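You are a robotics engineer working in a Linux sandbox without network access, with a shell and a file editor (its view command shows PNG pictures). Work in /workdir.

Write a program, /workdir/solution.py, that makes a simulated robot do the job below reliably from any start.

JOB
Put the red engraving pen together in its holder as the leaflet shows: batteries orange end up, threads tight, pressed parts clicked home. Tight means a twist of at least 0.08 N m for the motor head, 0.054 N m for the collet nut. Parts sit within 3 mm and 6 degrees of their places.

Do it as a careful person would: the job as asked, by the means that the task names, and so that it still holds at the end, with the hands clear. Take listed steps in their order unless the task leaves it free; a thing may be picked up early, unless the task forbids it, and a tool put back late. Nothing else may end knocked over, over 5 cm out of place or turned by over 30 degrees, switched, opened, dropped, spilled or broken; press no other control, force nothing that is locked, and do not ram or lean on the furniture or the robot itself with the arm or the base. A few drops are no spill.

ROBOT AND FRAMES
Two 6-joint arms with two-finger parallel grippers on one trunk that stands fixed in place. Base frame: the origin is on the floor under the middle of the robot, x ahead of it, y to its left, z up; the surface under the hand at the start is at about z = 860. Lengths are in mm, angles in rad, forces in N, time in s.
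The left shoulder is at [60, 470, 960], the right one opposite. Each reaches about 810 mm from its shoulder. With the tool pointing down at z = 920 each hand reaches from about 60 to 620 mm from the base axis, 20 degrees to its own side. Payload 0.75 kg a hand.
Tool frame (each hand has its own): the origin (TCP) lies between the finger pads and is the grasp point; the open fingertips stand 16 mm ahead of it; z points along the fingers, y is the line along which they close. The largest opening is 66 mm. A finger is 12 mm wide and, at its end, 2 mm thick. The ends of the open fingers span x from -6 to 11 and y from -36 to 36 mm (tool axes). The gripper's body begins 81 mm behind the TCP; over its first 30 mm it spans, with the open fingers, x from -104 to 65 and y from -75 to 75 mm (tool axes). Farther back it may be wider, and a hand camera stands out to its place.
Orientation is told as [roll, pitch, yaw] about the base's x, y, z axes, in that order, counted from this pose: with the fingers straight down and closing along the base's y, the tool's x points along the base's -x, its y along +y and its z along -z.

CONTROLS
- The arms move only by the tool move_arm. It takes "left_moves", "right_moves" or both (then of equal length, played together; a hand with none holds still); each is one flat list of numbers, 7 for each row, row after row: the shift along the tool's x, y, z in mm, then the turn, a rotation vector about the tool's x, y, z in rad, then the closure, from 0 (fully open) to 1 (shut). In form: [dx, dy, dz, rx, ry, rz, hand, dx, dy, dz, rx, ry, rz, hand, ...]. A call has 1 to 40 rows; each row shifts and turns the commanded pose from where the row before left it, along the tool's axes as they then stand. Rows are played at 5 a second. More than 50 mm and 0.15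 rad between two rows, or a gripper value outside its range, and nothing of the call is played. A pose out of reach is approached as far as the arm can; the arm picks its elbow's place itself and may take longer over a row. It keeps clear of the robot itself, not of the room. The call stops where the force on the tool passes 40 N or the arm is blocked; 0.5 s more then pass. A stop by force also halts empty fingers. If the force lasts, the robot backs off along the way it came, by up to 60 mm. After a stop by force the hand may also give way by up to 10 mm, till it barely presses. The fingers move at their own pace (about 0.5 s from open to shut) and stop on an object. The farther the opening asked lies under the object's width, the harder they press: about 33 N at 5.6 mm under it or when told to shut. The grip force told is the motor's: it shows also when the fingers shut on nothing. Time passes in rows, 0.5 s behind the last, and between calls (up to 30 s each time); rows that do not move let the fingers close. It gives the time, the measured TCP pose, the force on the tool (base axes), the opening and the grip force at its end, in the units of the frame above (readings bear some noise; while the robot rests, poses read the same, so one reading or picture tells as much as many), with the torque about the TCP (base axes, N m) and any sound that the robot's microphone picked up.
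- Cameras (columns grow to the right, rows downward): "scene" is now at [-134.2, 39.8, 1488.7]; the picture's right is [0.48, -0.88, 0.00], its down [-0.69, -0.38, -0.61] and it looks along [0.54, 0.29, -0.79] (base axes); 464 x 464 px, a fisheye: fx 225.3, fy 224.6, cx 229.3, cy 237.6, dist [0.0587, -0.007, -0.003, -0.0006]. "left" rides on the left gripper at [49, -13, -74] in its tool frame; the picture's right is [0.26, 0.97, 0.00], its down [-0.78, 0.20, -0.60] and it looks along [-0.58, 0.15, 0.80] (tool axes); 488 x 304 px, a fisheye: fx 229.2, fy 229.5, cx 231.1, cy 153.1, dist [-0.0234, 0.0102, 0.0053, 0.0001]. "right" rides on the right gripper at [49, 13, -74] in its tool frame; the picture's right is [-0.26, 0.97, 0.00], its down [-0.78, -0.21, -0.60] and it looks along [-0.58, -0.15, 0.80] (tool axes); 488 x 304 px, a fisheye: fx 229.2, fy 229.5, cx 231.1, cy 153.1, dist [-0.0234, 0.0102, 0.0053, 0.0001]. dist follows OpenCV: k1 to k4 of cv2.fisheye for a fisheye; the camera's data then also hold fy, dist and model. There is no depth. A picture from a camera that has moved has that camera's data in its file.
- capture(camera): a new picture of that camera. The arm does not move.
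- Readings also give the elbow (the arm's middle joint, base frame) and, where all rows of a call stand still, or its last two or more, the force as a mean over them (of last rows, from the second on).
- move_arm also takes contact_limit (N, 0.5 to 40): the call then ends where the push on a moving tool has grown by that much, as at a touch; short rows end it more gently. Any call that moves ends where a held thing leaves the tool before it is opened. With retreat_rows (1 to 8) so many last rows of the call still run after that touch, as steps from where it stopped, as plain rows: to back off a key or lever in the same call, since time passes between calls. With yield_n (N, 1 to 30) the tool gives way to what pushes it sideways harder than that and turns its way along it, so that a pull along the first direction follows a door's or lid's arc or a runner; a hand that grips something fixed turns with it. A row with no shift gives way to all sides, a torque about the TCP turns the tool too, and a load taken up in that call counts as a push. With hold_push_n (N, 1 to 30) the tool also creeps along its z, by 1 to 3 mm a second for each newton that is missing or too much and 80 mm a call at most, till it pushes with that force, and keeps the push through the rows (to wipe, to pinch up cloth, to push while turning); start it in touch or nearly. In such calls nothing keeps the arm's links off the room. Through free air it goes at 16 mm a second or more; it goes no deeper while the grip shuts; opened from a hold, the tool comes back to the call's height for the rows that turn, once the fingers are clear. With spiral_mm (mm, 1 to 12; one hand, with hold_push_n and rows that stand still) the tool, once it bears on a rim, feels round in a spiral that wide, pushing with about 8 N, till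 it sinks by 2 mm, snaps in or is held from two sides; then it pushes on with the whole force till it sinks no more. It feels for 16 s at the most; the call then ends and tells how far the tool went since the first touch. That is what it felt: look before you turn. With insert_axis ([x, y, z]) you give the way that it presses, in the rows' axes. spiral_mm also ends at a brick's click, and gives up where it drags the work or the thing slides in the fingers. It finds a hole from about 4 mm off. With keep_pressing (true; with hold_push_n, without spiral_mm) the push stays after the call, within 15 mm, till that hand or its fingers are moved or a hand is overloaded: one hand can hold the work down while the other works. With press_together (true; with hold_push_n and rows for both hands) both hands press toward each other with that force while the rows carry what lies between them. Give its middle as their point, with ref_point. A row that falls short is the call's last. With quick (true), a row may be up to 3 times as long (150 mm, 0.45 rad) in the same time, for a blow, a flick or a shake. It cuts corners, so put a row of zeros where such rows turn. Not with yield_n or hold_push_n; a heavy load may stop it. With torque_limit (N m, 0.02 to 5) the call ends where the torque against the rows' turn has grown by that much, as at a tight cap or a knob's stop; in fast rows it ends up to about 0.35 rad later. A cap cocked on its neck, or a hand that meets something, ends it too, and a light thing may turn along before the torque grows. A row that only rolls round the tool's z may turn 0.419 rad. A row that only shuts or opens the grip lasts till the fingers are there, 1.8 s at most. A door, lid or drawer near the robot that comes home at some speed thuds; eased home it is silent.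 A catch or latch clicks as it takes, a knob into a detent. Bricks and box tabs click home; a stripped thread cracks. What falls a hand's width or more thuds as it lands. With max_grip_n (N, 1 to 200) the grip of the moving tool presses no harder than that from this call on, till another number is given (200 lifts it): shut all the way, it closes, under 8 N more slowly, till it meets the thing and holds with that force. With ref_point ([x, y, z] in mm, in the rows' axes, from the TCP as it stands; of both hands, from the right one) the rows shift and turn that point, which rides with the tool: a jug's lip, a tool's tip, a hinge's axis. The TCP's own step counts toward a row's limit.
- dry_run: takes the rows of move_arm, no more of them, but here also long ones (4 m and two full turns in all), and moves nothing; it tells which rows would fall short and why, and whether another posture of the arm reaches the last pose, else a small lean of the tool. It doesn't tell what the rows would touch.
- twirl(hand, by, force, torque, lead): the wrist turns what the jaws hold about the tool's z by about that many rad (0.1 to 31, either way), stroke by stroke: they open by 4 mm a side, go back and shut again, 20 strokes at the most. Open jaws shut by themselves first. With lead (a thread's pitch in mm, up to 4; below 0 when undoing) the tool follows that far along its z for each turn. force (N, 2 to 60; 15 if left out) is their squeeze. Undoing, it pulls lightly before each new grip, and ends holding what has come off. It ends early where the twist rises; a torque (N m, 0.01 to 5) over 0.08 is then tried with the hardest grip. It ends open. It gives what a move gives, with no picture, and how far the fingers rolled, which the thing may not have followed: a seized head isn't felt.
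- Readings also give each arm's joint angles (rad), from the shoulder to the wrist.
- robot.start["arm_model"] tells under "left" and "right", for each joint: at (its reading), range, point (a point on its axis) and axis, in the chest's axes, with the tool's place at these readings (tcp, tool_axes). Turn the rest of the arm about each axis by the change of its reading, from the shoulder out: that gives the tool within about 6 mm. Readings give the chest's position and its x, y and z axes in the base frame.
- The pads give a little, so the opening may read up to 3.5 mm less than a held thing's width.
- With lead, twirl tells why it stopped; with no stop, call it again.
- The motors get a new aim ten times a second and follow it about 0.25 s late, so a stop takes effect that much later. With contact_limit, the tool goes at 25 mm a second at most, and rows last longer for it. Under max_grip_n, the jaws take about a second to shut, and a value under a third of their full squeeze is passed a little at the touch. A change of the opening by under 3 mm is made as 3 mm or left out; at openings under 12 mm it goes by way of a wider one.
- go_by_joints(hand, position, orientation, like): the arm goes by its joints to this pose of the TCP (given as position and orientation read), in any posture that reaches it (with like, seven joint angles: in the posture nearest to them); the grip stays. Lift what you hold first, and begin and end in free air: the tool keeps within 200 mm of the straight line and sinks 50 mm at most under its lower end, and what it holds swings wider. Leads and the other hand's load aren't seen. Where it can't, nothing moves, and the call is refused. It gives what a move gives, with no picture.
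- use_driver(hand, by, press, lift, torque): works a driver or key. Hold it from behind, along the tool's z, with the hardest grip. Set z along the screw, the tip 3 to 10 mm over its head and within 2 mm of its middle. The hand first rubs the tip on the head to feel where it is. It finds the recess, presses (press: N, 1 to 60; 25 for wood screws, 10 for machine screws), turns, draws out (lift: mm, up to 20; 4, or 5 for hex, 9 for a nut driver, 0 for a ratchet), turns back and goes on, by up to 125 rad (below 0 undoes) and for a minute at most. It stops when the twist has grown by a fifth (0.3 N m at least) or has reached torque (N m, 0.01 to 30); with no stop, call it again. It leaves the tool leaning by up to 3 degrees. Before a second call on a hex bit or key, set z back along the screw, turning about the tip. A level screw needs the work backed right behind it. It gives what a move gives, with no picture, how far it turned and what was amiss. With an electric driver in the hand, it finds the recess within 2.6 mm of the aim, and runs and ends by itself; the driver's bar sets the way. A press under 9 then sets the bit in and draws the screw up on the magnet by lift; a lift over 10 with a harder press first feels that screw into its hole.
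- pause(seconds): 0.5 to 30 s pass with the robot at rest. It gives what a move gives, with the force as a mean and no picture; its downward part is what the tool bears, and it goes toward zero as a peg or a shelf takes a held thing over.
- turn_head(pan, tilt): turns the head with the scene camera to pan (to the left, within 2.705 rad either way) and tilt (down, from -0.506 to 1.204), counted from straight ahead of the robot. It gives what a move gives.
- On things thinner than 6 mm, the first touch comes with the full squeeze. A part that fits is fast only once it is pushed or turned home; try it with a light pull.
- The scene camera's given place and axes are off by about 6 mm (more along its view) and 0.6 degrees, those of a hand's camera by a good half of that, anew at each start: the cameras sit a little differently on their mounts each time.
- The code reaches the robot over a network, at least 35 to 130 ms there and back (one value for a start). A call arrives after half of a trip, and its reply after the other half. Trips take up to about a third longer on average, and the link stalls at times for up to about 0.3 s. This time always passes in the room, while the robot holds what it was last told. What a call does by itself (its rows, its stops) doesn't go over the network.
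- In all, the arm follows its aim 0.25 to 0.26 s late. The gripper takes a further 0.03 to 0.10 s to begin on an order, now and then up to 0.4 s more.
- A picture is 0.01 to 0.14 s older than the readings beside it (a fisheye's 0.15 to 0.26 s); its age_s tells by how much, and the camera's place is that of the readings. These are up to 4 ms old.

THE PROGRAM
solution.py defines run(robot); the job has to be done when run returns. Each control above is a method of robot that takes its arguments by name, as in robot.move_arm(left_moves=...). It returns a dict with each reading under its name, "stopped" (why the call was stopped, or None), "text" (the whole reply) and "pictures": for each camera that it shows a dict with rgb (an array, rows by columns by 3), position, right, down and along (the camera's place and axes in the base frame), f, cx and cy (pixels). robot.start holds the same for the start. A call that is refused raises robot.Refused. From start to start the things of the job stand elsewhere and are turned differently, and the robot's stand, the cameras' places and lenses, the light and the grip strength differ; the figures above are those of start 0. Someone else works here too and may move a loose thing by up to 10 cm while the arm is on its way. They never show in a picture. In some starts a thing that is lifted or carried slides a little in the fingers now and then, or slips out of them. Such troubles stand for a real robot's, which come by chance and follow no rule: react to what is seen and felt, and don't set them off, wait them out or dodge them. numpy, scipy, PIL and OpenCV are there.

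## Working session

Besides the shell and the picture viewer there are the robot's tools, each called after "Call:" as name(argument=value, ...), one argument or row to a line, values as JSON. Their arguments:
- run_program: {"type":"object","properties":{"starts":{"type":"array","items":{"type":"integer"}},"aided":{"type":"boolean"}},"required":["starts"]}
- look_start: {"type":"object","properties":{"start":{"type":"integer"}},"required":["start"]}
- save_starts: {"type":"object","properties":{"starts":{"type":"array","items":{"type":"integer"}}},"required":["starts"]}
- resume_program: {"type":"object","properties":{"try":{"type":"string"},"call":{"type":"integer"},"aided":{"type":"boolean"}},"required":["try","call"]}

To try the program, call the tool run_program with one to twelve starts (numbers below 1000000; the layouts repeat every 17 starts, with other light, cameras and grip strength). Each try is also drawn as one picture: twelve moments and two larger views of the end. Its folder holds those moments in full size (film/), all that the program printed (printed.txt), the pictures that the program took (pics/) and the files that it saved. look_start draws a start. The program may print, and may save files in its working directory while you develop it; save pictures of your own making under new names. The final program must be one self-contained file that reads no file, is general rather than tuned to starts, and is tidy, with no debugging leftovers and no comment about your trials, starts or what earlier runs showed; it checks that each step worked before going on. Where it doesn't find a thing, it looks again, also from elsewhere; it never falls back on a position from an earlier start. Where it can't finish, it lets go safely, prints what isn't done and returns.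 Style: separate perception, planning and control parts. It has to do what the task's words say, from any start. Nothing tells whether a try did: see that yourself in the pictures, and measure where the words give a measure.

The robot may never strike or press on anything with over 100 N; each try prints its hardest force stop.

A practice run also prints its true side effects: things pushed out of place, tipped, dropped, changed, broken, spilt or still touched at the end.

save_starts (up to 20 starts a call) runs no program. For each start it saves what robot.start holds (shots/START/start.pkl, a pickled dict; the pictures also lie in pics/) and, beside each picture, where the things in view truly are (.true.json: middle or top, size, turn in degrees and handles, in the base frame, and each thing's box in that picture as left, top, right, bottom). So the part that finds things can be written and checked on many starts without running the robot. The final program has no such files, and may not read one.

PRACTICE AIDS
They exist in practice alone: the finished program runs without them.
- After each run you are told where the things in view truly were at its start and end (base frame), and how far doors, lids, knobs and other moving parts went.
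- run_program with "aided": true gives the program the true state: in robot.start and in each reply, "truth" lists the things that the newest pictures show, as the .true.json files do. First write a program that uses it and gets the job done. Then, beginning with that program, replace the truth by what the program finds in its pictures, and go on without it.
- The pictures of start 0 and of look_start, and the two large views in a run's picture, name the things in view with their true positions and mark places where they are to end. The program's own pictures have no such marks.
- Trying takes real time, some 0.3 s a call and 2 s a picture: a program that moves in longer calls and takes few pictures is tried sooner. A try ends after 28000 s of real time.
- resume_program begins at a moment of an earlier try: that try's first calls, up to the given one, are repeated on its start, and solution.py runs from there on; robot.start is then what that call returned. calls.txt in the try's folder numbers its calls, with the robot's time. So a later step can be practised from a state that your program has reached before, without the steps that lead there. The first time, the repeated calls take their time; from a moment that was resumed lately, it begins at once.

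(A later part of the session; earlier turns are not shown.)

```bash
cd /workdir && sed -n 330,570p dev/c_see.py
```

```text
            scores = picture.agreement(pixels + shifts[:, None], normals, blur) @ seen.trust
            peaks.append((scores.max(), pixel + shifts[scores.argmax()]))
        starts = []
        for _, at in sorted(peaks, key=lambda peak: -peak[0])[:1 + int(span // 25)]:
            options = pinned(at, slice(None))
            scores = seen.matches(picture, options, blur) - .1 * (self.DRAWS ** 2).sum(1)
            starts += [inverse(move) @ prior for move in options[np.argsort(-scores)[:1 + int(span > 12)]]]
        results = []
        for start in starts:
            self.move_camera(picture, start)
            cov = self.fit([picture], {picture: (picture.doubt, prior)}, self.FAR)[picture]
            results.append((self.score([picture]), picture.base, cov))
        score, base, cov = max(results, key=lambda result: result[0])
        self.move_camera(picture, base)
        return score, cov

    def search(self, pictures, body, cov, blur=1.2):
        """Moves the body to the pose that suits the pictures best, among poses spread as the covariance says."""
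        twists = self.DRAWS @ np.linalg.cholesky(cov).T
        T, riders = body.pose, [other for other in self.bodies if other.rides_on(body)]
        moves = np.array([T @ nudged(np.eye(4), twist) for twist in twists]) @ inverse(T)
        scores = sum(self.outline(picture, riders).matches(picture, moves, blur) for picture in pictures)
        body.place = body.place @ nudged(np.eye(4), twists[np.argmax(scores - .1 * (self.DRAWS ** 2).sum(1))])

    def follow_slide(self, pictures, part):
        """Moves a held part along its length to where the most of its outline shows."""
        shifts = np.arange(-15, 15.1)
        scores = -.1 * abs(shifts)
        for picture in pictures:
            seen = Outline(picture, [part], [part], hands=False)
            points = seen.points + shifts[:, None, None] * part.pose[:3, 2]
            pixels, normals, usable = picture.trace(points, seen.tangents)
            usable &= picture.sees(points.reshape(-1, 3), self.others(part)).reshape(usable.shape)
            scores += ((picture.agreement(pixels, normals, 1.2) - .25) * usable) @ seen.trust
        part.place = part.place @ pose(UP * shifts[scores.argmax()])

    def scan(self, pictures, wanted, attitudes, spots, cell, blur=1.2):
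        """Tries the first of the wanted bodies, which bears the rest, in each attitude at each spot.

        Returns the best score and pose for each cell of spots, the best cell first.
        """
        cells, found = np.unique((spots - spots.min(0, initial=1e4)) // cell, axis=0, return_inverse=True)[1].ravel(), []
        others = self.others(*wanted)
        for here in (spots[cells == k] for k in set(cells)):
            middle, options = here.mean(0), []
            useful = sorted((picture for picture in pictures if picture.sees(here + 8 * UP, others).mean() > .5),
                            key=lambda picture: norm(picture.eye - middle))[:3]
            shifts = [picture.project(here) - picture.project(middle) for picture in useful]
            for attitude in attitudes if useful else ():
                wanted[0].put(shifted(attitude, middle), None)
                outlines = [Outline(picture, wanted, wanted, hands=False) for picture in useful]
                scores = sum(picture.agreement(seen.pixels + shift[:, None], seen.normals, blur) @ seen.trust
                             for picture, seen, shift in zip(useful, outlines, shifts))
                scores = scores / (sum(seen.trust.sum() for seen in outlines) + 5)
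                options.append((scores.max(), shifted(attitude, here[scores.argmax()])))
            found += sorted(options, key=lambda option: -option[0])[:1]
        return sorted(found, key=lambda option: -option[0])


class Finder:
    """Finds a part that stands or lies somewhere on the board or the table."""

    def __init__(self, eyes, board):
        self.eyes, self.board = eyes, board

    def balance(self, picture):
        """Takes the board's colour in the picture as the measure for shades."""
        points = apply(self.board.pose, level_grid((0, 0, BOARD_TOP + .5), 80, 170, 10))
        seen = picture.sees(points, self.eyes.others())
        picture.wood = np.median(picture.sample(picture.project(points[seen] if seen.any() else points)), 0)

    def grounded(self, spots):
        """The spots, set on whatever flat top lies there."""
        heights = np.full(len(spots), TABLE_Z)
        for body in self.eyes.bodies:
            local = apply(inverse(body.pose), spots)[:, :2]
            for box in body.shapes[:2] if not isinstance(body, Part) else ():
                over = ((local > box.low[:2]) & (local < box.high[:2])).all(1)
                heights[over] = heights[over].clip(body.point(box.high[2])[2])
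        return np.c_[spots[:, :2], heights]

    def likeness(self, views, part, middles, axis):
        """How much more the views show the part's shades on it than around it, were its middle at these points."""
        total = count = 0
        for picture, seen in views:
            sight = unit(middles - picture.eye)[:, None]
            aside, on, around = unit(np.cross(axis, sight)), [], []
            for height, shade in part.shades.items():
                centres = (middles + axis * (height - part.length / 2))[:, None]
                on.append(picture.has_shade(centres + aside * part.radius * [[-.5], [0], [.5]], shade))
                around.append(picture.has_shade(centres + aside * (part.radius + 5) * [[-1], [1]], shade))
            reach = part.length / 2 * norm(np.cross(axis, sight)) + part.radius * abs(sight @ axis) + 6
            around.append(picture.has_shade(middles[:, None] + np.cross(sight, aside) * reach[:, None] * [[-1], [1]], part.shade))
            total = total + seen * (np.hstack(on).mean(1) - 1.5 * np.hstack(around).mean(1))
            count = count + seen
        return total / (count + .7)

    def views(self, pictures, part, middles):
        return [(picture, picture.sees(middles, self.eyes.others(part))) for picture in pictures]

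    def candidates(self, pictures, part, spots):
        """The few poses at these spots that suit the part's shades best."""
        others, found = [body for body in self.eyes.bodies if body is not part], []
        for height, attitudes in part.stances():
            middles = spots + UP * height
            views = self.views(pictures, part, middles)
            votes = sum(seen * (picture.has_shade(middles, part.shade) - .5) for picture, seen in views)
            keep = (votes > 0) & (np.min([body.distance(middles) for body in others], 0) > .4 * min(height, part.radius))
            views = [(picture, seen[keep]) for picture, seen in views]
            scores = np.max([self.likeness(views, part, middles[keep], T[:3, 2]) for T in attitudes[::2]], 0)
            likely = spots[keep][scores > scores.max(initial=.6) - .4]
            found += [(self.merit(pictures, part, T, edges), T) for edges, T in self.eyes.scan(pictures, [part], attitudes, likely, 20)]
        return [T for _, T in sorted(found, key=lambda option: -option[0])[:5]]

    def merit(self, pictures, part, T, edges):
        middle = apply(T, [UP * part.length / 2])
        return (edges + .1) * self.likeness(self.views(pictures, part, middle), part, middle, T[:3, 2])[0]

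    @staticmethod
    def doubt(part):
        return spread_about(pose(UP * part.length / 2, part.pose[:3, :3].T), (2, 2, 1.5), (3, 3, 8))

    def find(self, pictures, part, spots):
        """Puts the part where the pictures show it best, among these spots.  Returns how well they do."""
        results = [(0., part.pose)]
        for start in self.candidates(pictures, part, self.grounded(spots)):
            part.put(start, None)
            views = self.views(pictures, part, part.middle[None])
            useful = sorted((picture for picture, seen in views if seen[0]), key=lambda picture: norm(picture.eye - start[:3, 3]))[:4]
            self.eyes.refine(useful, part, self.doubt(part))
            results.append((self.merit(pictures, part, part.pose, self.eyes.score(useful, [part])), part.pose))
        score, part.place = max(results, key=lambda result: result[0])
        return score

    def find_holder(self, pictures, holder):
        """Puts the holder, with all that it bears, where the pictures show it best."""
        was, load = holder.pose, [body for body in self.eyes.bodies if body.rides_on(holder)]
        attitudes = [pose(R=rot_z(turn * DEG) @ was[:3, :3]) for turn in range(-45, 45, 4)]
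        found = self.eyes.scan(pictures, load, attitudes, level_grid(was[:3, 3], 110, 110, 2), 25, 2.)
        holder.put(found[0][1] if found else was, self.board)
        self.eyes.refine(pictures, holder, spread((3, 3, .03), (.03, .03, 3)))

    @staticmethod
    def upright(picture, part):
        """From -1 to 1: how much the picture favours the way round that a clear part is thought to be.

        More of the ground's colour comes through the far end if that is open than if it is shut.
        """
        sight = unit(part.middle - picture.eye)
        sign = np.sign(sight @ part.pose[:3, 2])
        axis = part.pose[:3, 2] * sign
        end, aside = part.middle + axis * (part.length / 2 - .7), unit(np.cross(axis, sight))
        slant, angles = unit(end - picture.eye) @ axis, np.arange(16) * np.pi / 8
        ring = np.outer(np.cos(angles), aside) + np.outer(np.sin(angles), np.cross(axis, aside))
        disc = np.vstack([ring * 2, ring * 4.5])
        oval, tube, ground = (picture.sample(picture.project(points)) @ [1, 0, -1] for points in (
            end + disc, end + .7 * disc - axis * min(22, 7 + 8 * np.tan(np.arcsin(slant))), end + 2 * axis + 14 * ring[:9]))
        oval, ground = np.median(oval) - np.median(tube), ground - np.median(tube)
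        shut = ((.15 - oval / ground.clip(1)) / .1).clip(-1, 1) * (ground > 30)
        return sign * shut.mean() * np.clip((slant - .4) / .2, 0, 1)

    def orient(self, pictures, part):
        """Turns a clear part's model the way round that the pictures show."""
        if sum(self.upright(picture, part) for picture in pictures) < 0:
            part.place = part.reversed(part.place)
        self.eyes.refine(pictures, part, self.doubt(part) / 4)


def locate_camera_on_hand(picture):
    """The camera's true pose in the tool frame, from the outlines of the open fingers, and the share of them found."""
    rows = [(apply(jaw, start + np.subtract(end, start) * ((np.arange(n) + 1) / (n + 1))[:, None]),
             np.tile(jaw[:3, :3] @ unit(np.subtract(end, start)), (n, 1)), np.full(n, least))
            for jaw in Gripper.jaws(picture.width) for start, end, n, least in Gripper.OUTLINE]
    points, tangents, least = (np.concatenate(column) for column in zip(*rows))
    picture, given = copy.copy(picture), picture.mount
    picture.base = np.eye(4)
    shifts = np.array(list(itertools.product(np.arange(-11, 11.1), np.arange(-7, 7.1), np.arange(-13, 13.1))))
    pixels, normals, usable = picture.trace(points - shifts[:, None], tangents)
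    picture.mount = shifted(given, shifts[(picture.agreement(pixels, normals, 1.5) * usable).sum(1).argmax()])
    information = np.linalg.inv(spread(5, .25))
    for reach in Eyes.FAR[2:]:
        pixels, normals, usable = picture.trace(points, tangents)
        offsets, contrast = picture.find_edges(pixels, normals, reach)
        pull = picture.sensitivity(points, pixels, normals)
        J = -np.hstack([pull, np.cross(points - picture.eye, pull)])
        weighted = J.T * usable * (contrast > least) / (1 + (offsets / (.25 * reach)) ** 2) / .5 ** 2
        step = np.linalg.solve(information + weighted @ J,
                               information @ twist_between(picture.mount, given) + weighted @ offsets)
        picture.mount = nudged(picture.mount, step)
    return picture.mount, ((contrast > least) & (np.abs(offsets) < .7))[usable & (least > 2)].mean()


def level_grid(centre, half_x, half_y, pitch):
    """Spots on a level rectangle."""
    x, y = np.meshgrid(np.arange(-half_x, half_x + .1, pitch), np.arange(-half_y, half_y + .1, pitch))
    return np.c_[x.ravel(), y.ravel(), 0 * x.ravel()] + centre


def settle_on_table(picture, bodies, candidates):
    """Fits the first of the bodies from each candidate pose and leaves it at the best.  Returns the score there."""
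    eyes, results = Eyes(bodies), [(0., bodies[0].place)]
    for _, bodies[0].place in candidates[:5]:
        eyes.fit([picture], {bodies[0]: (spread((10, 10, .01), (.01, .01, 5)), bodies[0].place)}, (2, 1.5, 1.5))
        results.append((eyes.score([picture]), bodies[0].place))
    score, bodies[0].place = max(results, key=lambda result: result[0])
    return score


def find_board(picture, board, holder):
    """Finds the parts board in a picture from the head, by its edges around the dark holder."""
    spots = level_grid((430, 0, TABLE_Z), 230, 350, 4)
    ring = np.array([rot_z(a)[:, 0] for a in np.arange(12) * np.pi / 6])
    inner, outer = (picture.sample(picture.project(spots[:, None] + ring * r + UP * 20)).max(-1) for r in (28, 72))
    spots = spots[np.median(inner, 1) < .6 * np.quantile(outer, .3, axis=1)]
    attitudes = [pose(R=rot_z(yaw * DEG)) @ pose(-holder.place[:3, 3] * [1, 1, 0]) for yaw in range(-180, 180, 5)]
    candidates = Eyes([]).scan([picture], [board, holder], attitudes, spots, 80, 1.)
    return settle_on_table(picture, [board, holder], candidates)


def find_leaflet(picture, leaflet):
    """Finds the leaflet, which faces the robot: a white printed sheet with the coloured table before and beside it."""
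    spots = level_grid((430, 0, TABLE_Z), 230, 700, 5)
    foot, top = LEAFLET[0].corners[[0, 2]] * [1, 0, 1]
    sheet = np.vstack([level_grid(point, 0, 180, 60) for point in np.linspace(foot, top, 12)[1::2]])
    table = np.vstack([level_grid(foot - (15, 0, 0), 0, 180, 60), level_grid(foot + (15, 230, 0), 15, 0, 15)])
    sheet, table = (picture.project(spots[:, None] + points) for points in (sheet, table))
    printed = picture.sample(sheet, picture.tensor(3.))[..., ::2].sum(-1) > .15
    merit = (printed * picture.paleness(sheet).clip(0) + 2 * picture.paleness(sheet).clip(None, 0)).mean(1)
    merit -= .5 * picture.paleness(table).mean(1)
    attitudes = [pose(R=rot_z(yaw * DEG)) for yaw in np.arange(-30, 31, 2.5)]
    candidates = Eyes([]).scan([picture], [leaflet], attitudes, spots[merit >= merit.max() - .25], 30, 1.)
    return settle_on_table(picture, [leaflet], candidates)
```

```bash
cd /workdir && cat dev/b_model.py
```

```text
# ======================================================================================================
# Models of the things
# ======================================================================================================

def stations(length, spacing):
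    """Evenly spread fractions of a line, as a column."""
    n = max(2, int(round(length / spacing)))
    return ((np.arange(n) + .5) / n)[:, None]


class Hull:
    """A convex solid that hides things and is in the way.  `lines` pair the corners whose edges show."""

    def __init__(self, corners, lines=()):
        self.corners, self.lines = np.array(corners, float), lines
        self.planes = np.unique(ConvexHull(self.corners).equations.round(6), axis=0)

    def edges(self, eye):
        lines = [(self.corners[i], self.corners[j] - self.corners[i]) for i, j in self.lines]
        return [(start + line * stations(norm(line), 15), unit(line) + 0 * stations(norm(line), 15), 1.)
                for start, line in lines]

    def hides(self, points, eye, grow):
        height = points @ self.planes[:, :3].T + self.planes[:, 3] - grow
        rate = (eye - points) @ self.planes[:, :3].T + 1e-9
        crossing = -height / rate
        return (np.where(rate < 0, crossing, 0).max(1).clip(0) < np.where(rate > 0, crossing, 1).min(1).clip(None, 1))

    def distance(self, points):
        return (points @ self.planes[:, :3].T + self.planes[:, 3]).max(1)

    def surface(self, spacing):
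        """Points over the solid's skin, for clearance checks."""
        hull = ConvexHull(self.corners)
        points = [self.corners]
        for a, b, c in self.corners[hull.simplices]:
            n = int(max(norm(a - b), norm(b - c), norm(c - a)) / spacing) + 1
            points.append([a + (b - a) * i / n + (c - a) * j / n for i in range(n + 1) for j in range(n + 1 - i)])
        points = np.vstack(points)
        return points[np.sort(np.unique(np.round(points / spacing * 1.5), axis=0, return_index=True)[1])]


class Box(Hull):
    """A box whose edges may be rounded; a rounded edge shows only where it bounds the outline."""

    def __init__(self, low, high, fillet=0., spacing=5., trust=1., foot=1.):
        super().__init__(list(itertools.product(*zip(low, high))))
        self.low, self.high = np.array(low, float), np.array(high, float)
        self.fillet, self.spacing, self.trust, self.foot = fillet, spacing, trust, foot

    def edges(self, eye):
        found = []
        for a, i, j in itertools.product(range(3) if self.trust else (), (-1, 1), (-1, 1)):
            b, c = (a + 1) % 3, (a + 2) % 3
            start, along = self.low.copy(), np.eye(3)[a]
            start[b] = self.high[b] if i > 0 else self.low[b]
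            start[c] = self.high[c] if j > 0 else self.low[c]
            trust = self.trust * (self.foot if a != 2 and start[2] == self.low[2] else 1)
            view = eye - start
            faces = int(view[b] * i > 0) + int(view[c] * j > 0)
            if not trust or faces == 0 or (faces == 2 and self.fillet):
                continue
            out = unit(np.array([-view[c], view[b]]))
            start[[b, c]] += self.fillet * (out * np.sign(out @ [i, j]) - [i, j])
            length = self.high[a] - self.low[a] - 2 * self.fillet
            points = start + along * (self.fillet + length * stations(length, self.spacing))
            found.append((points, np.tile(along, (len(points), 1)), trust))
        return found

    def hides(self, points, eye, grow):
        return super().hides(points, eye, grow - 0.45 * self.fillet * (grow < 0))

    def distance(self, points):
        beyond = np.maximum(self.low - points, points - self.high)
        return norm(beyond.clip(0)) + beyond.max(1).clip(None, 0)


class Round:
    """A turned solid about an upright axis: bands (z0, r0, z1, r1), and rims (z, r) that show as circles."""

    def __init__(self, bands, rims, at=(0, 0, 0), spacing=2.5, trust=1., clear=False):
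        self.bands, self.rims, self.at = bands, rims, np.array(at, float)
        self.spacing, self.trust, self.clear = spacing, trust, clear

    def edges(self, eye):
        eye = eye - self.at
        found = []
        for z0, r0, z1, r1 in self.bands:
            grazing = (r0 + (r1 - r0) / (z1 - z0) * (eye[2] - z0)) / (norm(eye[:2]) + 1e-9)
            for a in heading(eye) + np.arccos(grazing) * np.array([-1, 1]) if abs(grazing) < 1 else ():
                start = np.array([r0 * np.cos(a), r0 * np.sin(a), z0])
                line = np.array([r1 * np.cos(a), r1 * np.sin(a), z1]) - start
                points = self.at + start + line * stations(norm(line), self.spacing)
                found.append((points, np.tile(unit(line), (len(points), 1)), self.trust))
        for z, r in self.rims:
            a = heading(eye) + 2 * np.pi * stations(2 * np.pi * max(r, 3), self.spacing)[:, 0]
            points = self.at + np.c_[r * np.cos(a), r * np.sin(a), z + 0 * a]
            found.append((points, np.c_[-np.sin(a), np.cos(a), 0 * a], self.trust * .5))
        return found

    def hides(self, points, eye, grow):
        sight, points = eye - points + 1e-9, points - self.at
        hidden = np.zeros(len(points), bool)
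        for z0, r0, z1, r1 in () if self.clear else self.bands:
            ends = (np.array([[z0 - grow], [z1 + grow]]) - points[:, 2]) / sight[:, 2]
            first, last = ends.min(0).clip(0), ends.max(0).clip(None, 1)
            taper = (r1 - r0) / (z1 - z0)
            radius, widening = r0 + grow + taper * (points[:, 2] - z0), taper * sight[:, 2]
            a = (sight[:, :2] ** 2).sum(1) - widening ** 2
            b = (points[:, :2] * sight[:, :2]).sum(1) - radius * widening
            c = (points[:, :2] ** 2).sum(1) - radius ** 2
            t = np.array([first, last, np.clip(-b / a.clip(1e-9), first, last)])
            hidden |= (last > first) & (((a * t + 2 * b) * t + c).min(0) < 0)
        return hidden

    def distance(self, points):
        points = points - self.at
        radius, z = norm(points[:, :2]), points[:, 2]
        beyond = np.array([[radius - max(r0, r1), np.maximum(z0 - z, z - z1)] for z0, r0, z1, r1 in self.bands])
        return (np.linalg.norm(beyond.clip(0), axis=1) + beyond.max(1).clip(None, 0)).min(0)

    def surface(self, spacing):
        a = np.arange(8) * np.pi / 4
        return self.at + np.vstack([np.c_[r * np.cos(a), r * np.sin(a), z + 0 * a] for z0, r0, z1, r1 in self.bands
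                                    for z, r in np.linspace([z0, r0], [z1, r1], int((z1 - z0) / spacing) + 2)])


class Squashed:
    """A round solid that is pressed to an oval along a level direction."""

    def __init__(self, shape, azimuth, share):
        self.shape, self.scale = shape, rot_z(azimuth) @ np.diag([share, 1, 1]) @ rot_z(-azimuth)
        self.back = np.linalg.inv(self.scale)

    def edges(self, eye):
        return [(points @ self.scale, unit(tangents @ self.scale), trust)
                for points, tangents, trust in self.shape.edges(eye @ self.back)]

    def hides(self, points, eye, grow):
        return self.shape.hides(points @ self.back, eye @ self.back, grow)

    def distance(self, points):
        return self.shape.distance(points @ self.back)


class Body:
    """A rigid thing.  `place` is its pose in the frame of what carries it: a hand, a body or nothing."""
    plainness = 1.

    def __init__(self, name, shapes, place=np.eye(4), carrier=None):
        self.name, self.shapes, self.place, self.carrier = name, shapes, place, carrier

    @property
    def pose(self):
        return self.place if self.carrier is None else self.carrier.pose @ self.place

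    def put(self, T, carrier):
        self.place = T if carrier is None else inverse(carrier.pose) @ T
        self.carrier = carrier

    def rides_on(self, other):
        return self is other or self.carrier is other or (isinstance(self.carrier, Body) and self.carrier.rides_on(other))

    def point(self, height):
        return apply(self.pose, UP * height)

    def distance(self, points):
        local = apply(inverse(self.pose), points)
        return np.min([shape.distance(local) for shape in self.shapes], 0)


TABLE_Z = 860.
BOARD_TOP = 9.

# The board's frame lies on the table under its middle; each part's frame lies in the middle of its foot.
BOARD = [Box((-89, -177.2, 0), (89, 177.2, BOARD_TOP), spacing=12, trust=.3),
         Box((-26.5, 72, BOARD_TOP), (69, 171.5, 22.7), spacing=8, trust=.5, foot=.5),
         Round([(0, 7.95, 16, 7.95)], [(0, 7.95), (16, 7.95)], at=(-39.9, -91.7, BOARD_TOP), spacing=4),
         Round([(0, 8.8, 7.8, 8.8)], [(0, 8.8), (7.8, 8.8)], at=(45, -152.7, BOARD_TOP), spacing=5, trust=.5),
         Round([(0, 6.6, 7.8, 6.6)], [(0, 6.6), (7.8, 6.6)], at=(-40, -152.5, BOARD_TOP), spacing=5, trust=.5)]
HOLDER = [Box((-44.5, -44.5, 0), (44.5, 44.5, 12), fillet=2, foot=.3),
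          Box((-18.85, -18.85, 12), (18.85, 18.85, 41.9), spacing=4, foot=.5),
          Box((-11.35, -11.35, 41.85), (11.35, 11.35, 41.9), spacing=4, foot=0)]
HOLDER_AT = (20, 0, BOARD_TOP)
LEAFLET = [Hull([(x, y, z) for x, z in ((-97, 0), (38, 265), (97, 0)) for y in (-210, 210)],
                [(0, 1), (0, 2), (1, 3), (2, 3), (1, 5)])]
BACKDROP = [Box((250, -900, 0), (600, 600, 450), trust=0)]


# Shades are the log of a colour over the board's: its green, then its red and its blue less the green.
WOOD, YELLOW, BLACK, GLASS = (0, 0, 0), (.13, .02, -.67), (-1.25, -.04, .15), (.1, -.14, .2)
RED, ORANGE, GREEN = (-1.05, .78, .08), (-.73, .54, -.28), (-1.1, -.2, -.2)
STEEL, BRASS = (-.36, 0, .07), (-.62, .17, -.7)


class Part(Body):
    """A part of the pen: its model, its shades at some heights, and its place on the board if it has one."""
    CELL = [Round([(0, 5.05, 42.8, 5.05)], [(0, 5.05), (30.8, 5.05), (42.8, 5.05)])], {20: GREEN, 8: GREEN, 37: ORANGE}
    KINDS = {
        'barrel': ([Box((-10.8, -10.8, 0), (10.8, 10.8, 86), fillet=2.5, spacing=3),
                    Round([(86, 8.05, 95.8, 8.05)], [(95.8, 8.05), (95.8, 6.3)], spacing=2)],
                   {48: RED, 5: RED}, (48.15, 93.8, 9)),
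        'first battery': (*CELL, (48.3, 148.8, 9)),
        'second battery': (*CELL, (-6.6, 148.8, 9)),
        'motor head': ([Round([(0, 11.4, 16, 11.4), (16, 9.45, 43, 9.45), (43, 3.5, 66, 3.5)],
                              [(0, 11.4), (16, 9.45), (43, 9.1), (66, 3.5)], spacing=2)],
                       {32: STEEL, 8: BLACK, 55: BRASS}, (45, -91.9, 9)),
        'sleeve': ([Round([(0, 12.9, 28, 12.9)], [(0, 12.7), (0, 9.8), (28, 12.7), (28, 9.8)])], {14: BLACK}, None),
        'nose ring': ([Round([(0, 12.7, 5, 12.7), (5, 12.7, 9, 10.45)], [(0, 12.7), (9, 10.45), (9, 3.65)], spacing=2)],
                      {3: RED}, (-59.7, 55, 9)),
        'burr': ([Round([(0, 1.17, 38, 1.17)], [(0, 1.17), (18.5, 1.17), (21.5, 1.17)], spacing=1.5)],
                 {25: STEEL}, (-39.9, -91.7, 14)),
        'collet nut': ([Round([(0, 6.9, 12, 6.9), (12, 6.9, 15.5, 5)], [(0, 6.9), (15.5, 5)], spacing=1.5)],
                       {7: BRASS}, (-63.5, 112, 9)),
        'cap': ([Round([(0, 10, 44, 10), (44, 10, 46.3, 8)], [(0, 10), (46.3, 8)], clear=True),
                 Round([(0, 8, 43.6, 8)], [(0, 8), (43.6, 8)], clear=True)], {23: GLASS, 10: GLASS, 36: GLASS}, None),
    }

    def __init__(self, name):
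        self.whole, self.shades, self.home = self.KINDS[name]
        super().__init__(name, self.whole)
        self.skin = np.vstack([shape.surface(8) for shape in self.whole])
        self.radius, _, self.length = self.skin.max(0)
        self.shade, self.square = next(iter(self.shades.values())), isinstance(self.whole[0], Box)
        self.turns = np.arange(0, 360, 90 if self.square else 10) * DEG
        self.clear = self.shade is GLASS
        self.plainness = .45 if self.clear else .6 if self.radius < 2 else 1.

    @property
    def middle(self):
        return self.point(self.length / 2)

    @property
    def top(self):
        return apply(self.pose, self.skin)[:, 2].max()

    def reversed(self, T):
        """The pose in which the part's ends have changed places."""
        return T @ pose(UP * self.length, rot_x(np.pi))

    def symmetries(self):
        """The frames, in its own, in which the part is just the same."""
        frames = [pose(R=rot_z(turn)) for turn in self.turns]
        return frames + [self.reversed(frame) for frame in frames if self.name == 'sleeve']

    def squash(self, direction, width):
        """Notes that the part is pressed to that width along the direction."""
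        self.shapes = [Squashed(self.whole[0], heading(direction @ self.pose[:3, :3]), min(1., width / 2 / self.radius))]

    def stances(self, placed=False):
        """For standing and for lying: the height of the part's middle, and its poses with that above the origin.

        These are the poses that look different, or with `placed` those in which a hand may set it down.
        """
        turns = range(0, 360, 30) if placed else range(0, 90, 15 if self.square else 90)
        standing = [pose(R=rot_z(a * DEG)) for a in turns]
        lying = [pose(UP * self.radius, rot_z(a * DEG) @ rot_y(np.pi / 2)) @ pose(-UP * self.length / 2)
                 for a in range(0, 360, 30 if placed else 12)]
        return ([(self.length / 2, standing)] * bool(self.length < 10 * self.radius)
                + [(self.radius, lying)] * bool(placed or self.length > 1.5 * self.radius))


class Gripper:
    """The shape of a hand in its tool frame."""
    TIP = np.array([3.8, 0, 15.4])
    FINGER = Hull([(-.7, 0, 15.4), (8.3, 0, 15.4), (-.7, 2.6, 15.4), (8.9, 2.6, 15.4), (-26, 7, -52), (19, 6.5, -48),
                   (20, 26, -39), (-22, 26, -39)])
    KNUCKLE = Box((-29, 7, -72), (29, 32, -42), trust=0)
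    # Edges of one finger that its own camera sees: start, end, number of samples, least contrast.
    OUTLINE = [((-.71, .05, 15.37), (8.25, .1, 15.44), 4, 8), ((-.71, .05, 15.37), (-20.13, 5.43, -38.35), 14, 8),
               ((9.33, 3.13, 13.55), (19.22, 23.86, -35.07), 14, 8), ((2.62, 2.08, -1.93), (-14.41, 6.6, -50.12), 10, 1.5),
               ((2.62, 2.08, -1.93), (9.74, 5.56, -37.92), 10, 1.5)]

    def __init__(self, mount):
        x, y, z = mount[:3, 3]
        self.frame = [Box((-32, -76, -103), (24, 76, -70), trust=0), Box((-107, -25, -137), (-30, 25, -85), trust=0),
                      Box((-38, -32, -225), (32, 32, -100), trust=0)]
        self.camera = Box((20, y - 13, z - 22), (x + 19, y + 13, z + 8), trust=0)
        self.frame_skin = np.vstack([box.surface(22) for box in self.frame] + [self.camera.surface(14)])
        self.finger_skin = np.vstack([self.FINGER.surface(6), self.KNUCKLE.surface(16)])

    @staticmethod
    def jaws(width):
        """Frames of the two fingers; the second is mirrored."""
        return [pose((0, side * width / 2, 0), np.diag([1., side, 1.])) for side in (1, -1)]

    def solids(self, T, width, camera=True):
        """The hand's solids with their poses."""
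        return ([(shape, T @ jaw) for jaw in self.jaws(width) for shape in (self.FINGER, self.KNUCKLE)]
                + [(shape, T) for shape in self.frame + [self.camera] * camera])

    def fingers_skin(self, width):
        return np.vstack([apply(jaw, self.finger_skin) for jaw in self.jaws(width)])
```

```bash
cd /workdir && cat dev/d_plan.py
```

```text
# ======================================================================================================
# Planning
# ======================================================================================================

GRIP_POINT = np.array([3., 0., 13.])
FULL_WIDTH, FULL_SQUEEZE = 66., 200.


class Step(NamedTuple):
    """One step of the leaflet.  The heights are those of the part's foot over the foot of its base."""
    part: str
    base: str
    fastening: str
    top: float          # height at which the part passes over everything
    mouths: list        # heights at which it must be true within the play
    rest: float         # height at which it comes to rest or is let go
    seat: float         # height at which it ends
    play: float
    grip: float         # where it is held, over its foot
    opening: float
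    width: float        # what the fingers read when they hold it
    squeeze: float = FULL_SQUEEZE
    reach: float = 0.   # how far the fingers reach past its axis
    twirl: float = 0.   # the squeeze that runs it down its thread, too light to turn the holder along
    tugs: tuple = ()    # the sweeps, in degrees, of the firm strokes that tighten it


STEPS = [Step('barrel', 'holder', 'slide', 42, [42], 12, 12, .35, 55, 44, 20.6),
         Step('first battery', 'barrel', 'drop', 96, [96], 69, 4, .5, 36, 26, 9.1, 15),
         Step('second battery', 'barrel', 'drop', 96, [96], 69, 48, .5, 36, 26, 9.1, 15),
         Step('motor head', 'barrel', 'thread', 96, [96], 91.4, 86.4, .4, 32, 34, 17.5, twirl=11, tugs=(20, 14, 14)),
         Step('sleeve', 'motor head', 'slide', 66, [43], 16, 16, .4, 16, 40, 22, 3.5, reach=3.5),
         Step('nose ring', 'motor head', 'snap', 66, [66], 45.6, 44, .35, 6.2, 40, 24.1),
         Step('burr', 'motor head', 'snap', 66, [66], 55.6, 54.7, .3, 27, 20, 1.),
         Step('collet nut', 'motor head', 'thread', 93.6, [93.6, 66], 55.6, 53.3, .4, 8, 28, 12.5, twirl=12, tugs=(12,)),
         Step('cap', 'motor head', 'snap', 93.6, [93.6, 68.8], 54.2, 52.7, .9, 28, 38, 18.5, reach=1)]


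def hand_at(point, R):
    """The tool pose with these axes that has the point between its fingertips."""
    return pose(point - R @ GRIP_POINT, R)


def hand_around(point, R, reach=2.5):
    """The same with the fingers reaching farther past an upright axis, so that they cannot roll off."""
    return hand_at(point + reach * unit(R[:, 2] * [1, 1, 0]), R)


class Planner:
    """Finds postures and paths that are in reach and keep clear of the things and of the other arm."""
    LINK_RADIUS = 42.
    TRAVEL_MARGIN = 16.
    CLUTTER = 40.
    LEVERS = (600, 550, 450, 180, 230, 110)

    def __init__(self, bodies, obstacles):
        self.bodies, self.obstacles = bodies, obstacles

    @staticmethod
    def link_points(arm, q):
        shoulder, _, elbow, wrist = arm.calibration.joints(q)[:4]
        return np.vstack([np.linspace(shoulder, elbow, 8)[3:], np.linspace(elbow, wrist, 11)[1:]])

    def skin(self, arm, q, width):
        """Points over the arm and its load, the room that each needs, and how many lie on fingers and load."""
        T = arm.calibration.true(q)
        fine = [arm.gripper.fingers_skin(width)] + [apply(b.place, b.skin) for b in self.bodies if b.carrier is arm]
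        fine, frame, links = apply(T, np.vstack(fine)), apply(T, arm.gripper.frame_skin), self.link_points(arm, q)
        room = np.repeat([0, 4, self.LINK_RADIUS], [len(fine), len(frame), len(links)])
        return np.vstack([fine, frame, links]), room, len(fine)

    def gap_to_things(self, arm, q, width, touching=()):
        """The least gap from the arm at q to the things.  Its fingers and load may meet those in `touching`."""
        points, room, fine = self.skin(arm, q, width)
        gaps = [(points[:, 2] - room).min() - TABLE_Z]
        for body in self.bodies + self.obstacles:
            if body.carrier not in (arm, arm.partner):
                first = fine * (body in touching)
                gaps.append((body.distance(points[first:]) - room[first:]).min())
        return min(gaps)

    def gap_to_partner(self, arm, q, width, postures=()):
        """The least gap from the arm at q to the other arm, as that stands and in these postures."""
        (points, room, _), partner, gaps = self.skin(arm, q, width), arm.partner, []
        for posture in [partner.q, *postures]:
            T = partner.calibration.true(posture)
            solids = partner.gripper.solids(T, partner.width)
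            solids += [(shape, T @ b.place) for b in self.bodies if b.carrier is partner for shape in b.shapes]
            links = norm(points[:, None] - self.link_points(partner, posture)).min(1) - self.LINK_RADIUS - 5
            gaps += [links] + [shape.distance(apply(inverse(frame), points)) - 12 for shape, frame in solids]
        return (np.min(gaps, 0) - room).min()

    def clearance(self, arm, q):
        return min(self.gap_to_things(arm, q, arm.width), self.gap_to_partner(arm, q, arm.width))

    @staticmethod
    def posture(arm, T, near=np.zeros(6), slack=20.):
        """Motor angles for a pose that leave the arm some reach to spare, or None."""
        q = arm.calibration.motors(T, near)
        return None if q is None or arm.linkage.slack(arm.linkage.forward(q)) < slack else q

    @staticmethod
    def strain(arm, q):
        """How awkward a posture is for fine moves: stretched out, or with the wrist straight or twisted."""
        slack = arm.linkage.slack(arm.linkage.forward(q))
        return 12 / slack + 4 * max(0, .45 - abs(q[4])) + .25 * q[3] ** 2 + max(0, abs(q[5]) - 2.6) * 3

    def fine_postures(self, arm, poses):
        """Motor angles for poses that follow each other, all fit for fine moves, or None."""
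        found = [np.zeros(6)]
        for T in poses:
            q = self.posture(arm, T, found[-1], 12)
            if q is None or abs(q[4]) < .3 or (len(found) > 1 and np.abs(q - found[-1]).max() > 1):
                return None
            found.append(q)
        return found[1:]

    def shaft(self, arm, T, height):
        """The cost of working straight up and down over a pose, and the postures at both ends, or None."""
        postures = self.fine_postures(arm, [T, shifted(T, UP * height)])
        return postures and (max(self.strain(arm, q) for q in postures), postures)

    def leg_is_clear(self, arm, start, end, margin, stray=0.):
        """Whether a straight way in the joints keeps the margin, and `stray` more for each mm from its ends."""
        reach, done = np.abs(end - start) @ self.LEVERS + 1e-6, 0.
        while done < 1:
            gap = self.clearance(arm, start + (end - start) * done) - min(45, stray * reach * min(done, 1 - done))
            if gap < margin:
                return False
            done += max(gap - margin, 10) / reach
        return True

    def detours(self, arm, q):
        """Postures above this one and drawn back from it."""
        T = arm.calibration.true(q)
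        back = unit((arm.linkage.shoulder - T[:3, 3]) * [1, 1, 0])
        shifts = [UP * rise + away for rise in (0, 40, 90, 160, 240)
                  for away in (0, 70 * back, 160 * back, np.array([-110, 0, 0]))]
        found = [self.posture(arm, shifted(T, shift), q) for shift in shifts[1:]]
        return [via for via in found if via is not None and self.clearance(arm, via) > self.TRAVEL_MARGIN]

    def corners(self, arm, goal):
        """Postures from the present one to the goal, with a clear straight way from each to the next."""
        start, checked = arm.q, {}
        leaving, arriving = (min(self.TRAVEL_MARGIN, self.clearance(arm, q) - 2) for q in (start, goal))
        if arriving < -3:
            raise Trouble(f'the {arm.side} arm has no room where it is to go')
        if self.leg_is_clear(arm, start, goal, max(min(leaving, arriving), 8)):
            return [start, goal]

        def clear(a, b):
            if (id(a), id(b)) not in checked:
                margin = min(leaving if a is start else self.TRAVEL_MARGIN, arriving if b is goal else self.TRAVEL_MARGIN)
                checked[id(a), id(b)] = self.leg_is_clear(arm, a, b, margin)
            return checked[id(a), id(b)]

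        first, last = self.detours(arm, start), self.detours(arm, goal)
        paths = [[start, via, goal] for via in first + last] + [[start, a, b, goal] for a in first for b in last]
        paths.sort(key=lambda path: norm(np.diff(path, axis=0) * [1, 1, .8, .3, .4, .2]).sum() + .1 * len(path))
        for path in paths:
            if clear(*path[:2]) and clear(*path[-2:]) and clear(*path[1:3]):
                return path
        raise Trouble(f'the {arm.side} arm has no clear way')

    def route(self, arm, goal):
        """Postures to stop at on the way to the goal.  The arm strays in long legs, so those near things are cut up."""
        def stops(start, end):
            if np.abs(end - start) @ self.LEVERS < 150 or self.leg_is_clear(arm, start, end, 0, .25):
                return [end]
            return stops(start, (start + end) / 2) + stops((start + end) / 2, end)

        path = self.corners(arm, goal)
        return [q for start, end in zip(path, path[1:]) for q in stops(start, end)]

    @staticmethod
    def cheapest(options, gap_of, wanted, least, complaint, kind=Trouble):
        """Of (cost, choice) pairs the best, where a gap that falls short of the wanted one costs too."""
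        best, lowest = None, np.inf
        for cost, choice in sorted(options, key=lambda option: option[0]):
            if cost >= lowest:
                break
            gap = gap_of(choice)
            cost += 2 * max(0, 1 - (gap - least) / (wanted - least)) ** 2
            if gap >= least and cost < lowest:
                best, lowest = choice, cost
        if best is None:
            raise kind(complaint)
        return best

    def viewpoint(self, arm, target, turn, tilt, distance, postures=(), unlike=()):
        """A posture from which the hand's camera sees the target, as nearly as asked as there is room.

        `turn` counts in degrees from the arm's own direction; `postures` are those that the other arm will
        take, and `unlike` are pictures that the view has to differ from.
        """
        options, toward, partner = [], heading(target - arm.linkage.shoulder), arm.partner
        for aside, lean, away in itertools.product(range(-80, 81, 10), range(5, 66, 10), (135, 165, 190, 220, 260, 300)):
            R = leaning(toward + aside * DEG, lean * DEG)
            q = self.posture(arm, pose(target - R @ (arm.mount[:3, 3] + arm.mount[:3, 2] * away), R))
            if q is not None and all(unit(target - other.eye) @ R @ arm.mount[:3, 2] < np.cos(20 * DEG) for other in unlike):
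                cost = abs(aside - turn) / 50 + abs(lean - tilt) / 60 + 2 * abs(np.log(away / distance))
                options.append((cost + .2 * self.strain(arm, q), q))

        def gap_of(q):
            T = arm.calibration.true(q)
            sight = np.linspace(target, apply(T, arm.mount[:3, 3]), 20)[2:]
            if min(body.distance(sight).min() for body in self.obstacles) < 12 or T[2, 3] < TABLE_Z + self.CLUTTER + 20:
                return -1
            gap = self.gap_to_things(arm, q, FULL_WIDTH)
            return min(gap, self.gap_to_partner(arm, q, FULL_WIDTH, postures)) if postures and gap > 12 else gap

        return self.cheapest(options, gap_of, 25, 12, f'the {arm.side} hand has nowhere to look from')

    def grips(self, arm, part, held):
        """The ways to take the part with the tool at `held` in its frame, or in a frame that it looks the same in.

        Gives for each the cost, that frame in the part's own, and the postures.
        """
        for frame in part.symmetries():
            T = part.pose @ frame @ held
            shaft = abs(T[2, 1]) < .3 and T[2, 2] < -.3 and self.shaft(arm, T, 50)
            if shaft:
                aside = (1 - T[:2, 2] @ unit(T[:2, 3] - arm.linkage.shoulder[:2]) / norm(T[:2, 2])) * norm(T[:2, 2])
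                yield shaft[0] + 3 * abs(T[2, 1]) + .4 * aside, frame, shaft[1]

    def seats(self, arm, base, part, step, held):
        """The ways to bring the part that is held so to its base: the cost, its turn there and the postures of each."""
        for turn in part.turns:
            T = base.pose @ pose(UP * step.rest, rot_z(turn)) @ held
            aside = abs(wrap(heading(T[:3, 2]) - heading(T[:3, 3] - arm.linkage.shoulder)))
            shaft = aside < 1.7 and self.shaft(arm, T, step.top - step.rest + 25)
            if shaft:
                yield shaft[0] + aside ** 2, turn, shaft[1]

    def grasp(self, arms, part, step, base, shunned):
        """The best arm for the part, the frame in which it is to be taken, and the tool's pose in that frame.

        With a base, the grip must also serve to put the part on it.  Grips like the shunned ones cost more.
        """
        options = []
        for arm, flip, tilt in itertools.product(arms, (0, np.pi), range(25, 96 if base else 156, 10)):
            held = hand_around(UP * step.grip, leaning(0, tilt * DEG) @ rot_z(flip), step.reach)
            seats = sorted(self.seats(arm, base, part, step, held), key=lambda seat: seat[0]) if base else [(0, 0, [])]
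            for (cost, _, placing), (more, frame, picking) in itertools.product(seats[:1], self.grips(arm, part, held)):
                cost += more + abs(min(tilt, 180 - tilt) - 45) / 40 + flip / 3
                cost += sum(np.exp(-norm(rotvec((part.pose @ frame @ held)[:3, :3] @ R.T)) ** 2 / .3)
                            for who, R in shunned if who is arm)
                options.append((cost, (arm, frame, held, picking, placing)))

        def gap_of(choice):
            arm, *_, picking, placing = choice
            return min([self.gap_to_things(arm, q, step.opening, [part]) for q in picking]
                       + [self.gap_to_things(arm, q, step.opening, self.bodies) for q in placing])

        return self.cheapest(options, gap_of, 8, -.5, f'no hand can take the {part.name} where it is')[:3]

    def seating(self, arm, part, step, base):
        """The best turn of the held part on its base, and the arm's postures at the foot and the top of its way."""
        options = [(cost, choice) for cost, *choice in self.seats(arm, base, part, step, inverse(part.place))]
        return self.cheapest(options, lambda choice: self.gap_to_things(arm, choice[1][0], arm.width, self.bodies),
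                             8, -.5, f'the {part.name} is held so that it cannot be put on', BadGrip)

    def resting_place(self, arm, part, board):
        """Where on the board the held part is best put down, so that it can be taken well from there."""
        held, options = inverse(part.place), []
        spin = pose(R=rot_z(-heading(held[:3, 2])))
        for spot, (height, attitudes) in itertools.product(level_grid((0, 0, BOARD_TOP), 70, 160, 20), part.stances(True)):
            for attitude in attitudes:
                T = shifted(attitude, apply(board.pose, spot)) @ spin
                shaft = (T @ held)[2, 2] < -.3 and self.shaft(arm, T @ held, 50)
                if shaft:
                    facing = max(-T[:2, 2] @ unit(T[:2, 3] - a.linkage.shoulder[:2]) for a in (arm, arm.partner))
                    options.append((shaft[0] - max(2 * facing, 2.5 * T[2, 2]) + norm(spot[:2]) / 200, (T, shaft[1])))

        def gap_of(choice):
            T, postures = choice
            around = min(b.distance(apply(T, part.skin) + 12 * UP).min() for b in self.bodies if b is not part)
            return min([around - 10] + [self.gap_to_things(arm, q, arm.width + 16, [board]) for q in postures])

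        return self.cheapest(options, gap_of, 15, 1, f'there is nowhere to put the {part.name} down')[0]

    def strokes(self, arms, part, step):
        """The best arm to turn the part with, and its tool's axes at the beginning of a stroke and the sweep."""
        point, options = part.point(step.grip), []
        for arm, tilt, sweep, middle in itertools.product(arms, (35, 45, 55, 65), (100, 75), range(-60, 61, 10)):
            azimuths = heading(point - arm.linkage.shoulder) + (middle + np.linspace(.5, -.5, 9) * sweep) * DEG
            poses = [hand_around(point, leaning(azimuth, tilt * DEG)) for azimuth in azimuths]
            postures = self.fine_postures(arm, [shifted(poses[0], UP * 60)] + poses + [shifted(poses[-1], UP * 60)])
            if postures:
                cost = np.mean([self.strain(arm, q) for q in postures]) + abs(tilt - 45) / 40 + (100 - sweep) / 20
                options.append((cost, (arm, poses[0][:3, :3], sweep * DEG, postures)))

        def gap_of(choice):
            return min(self.gap_to_things(choice[0], q, step.opening, self.bodies) for q in choice[-1])

        return self.cheapest(options, gap_of, 20, 4, f'no hand can turn the {part.name}')[:3]

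    def parking(self, arm):
        """A posture that leaves the work to the other arm."""
        options = []
        for waist, radius, height in itertools.product((15, 30, 45, 60, 75), (230, 300), (1080, 1140, 1200)):
            azimuth = arm.linkage.mirror * waist * DEG
            point = arm.linkage.shoulder * [1, 1, 0] + rot_z(azimuth) @ [radius, 0, height]
            q = self.posture(arm, pose(point, leaning(azimuth, 15 * DEG)))
            if q is not None:
                options.append((abs(waist - 45) / 60 + (height - 1080) / 200 + (radius - 230) / 300, q))
        return self.cheapest(options, lambda q: self.gap_to_things(arm, q, FULL_WIDTH), 45, 15,
                             f'the {arm.side} arm has nowhere to wait')
```

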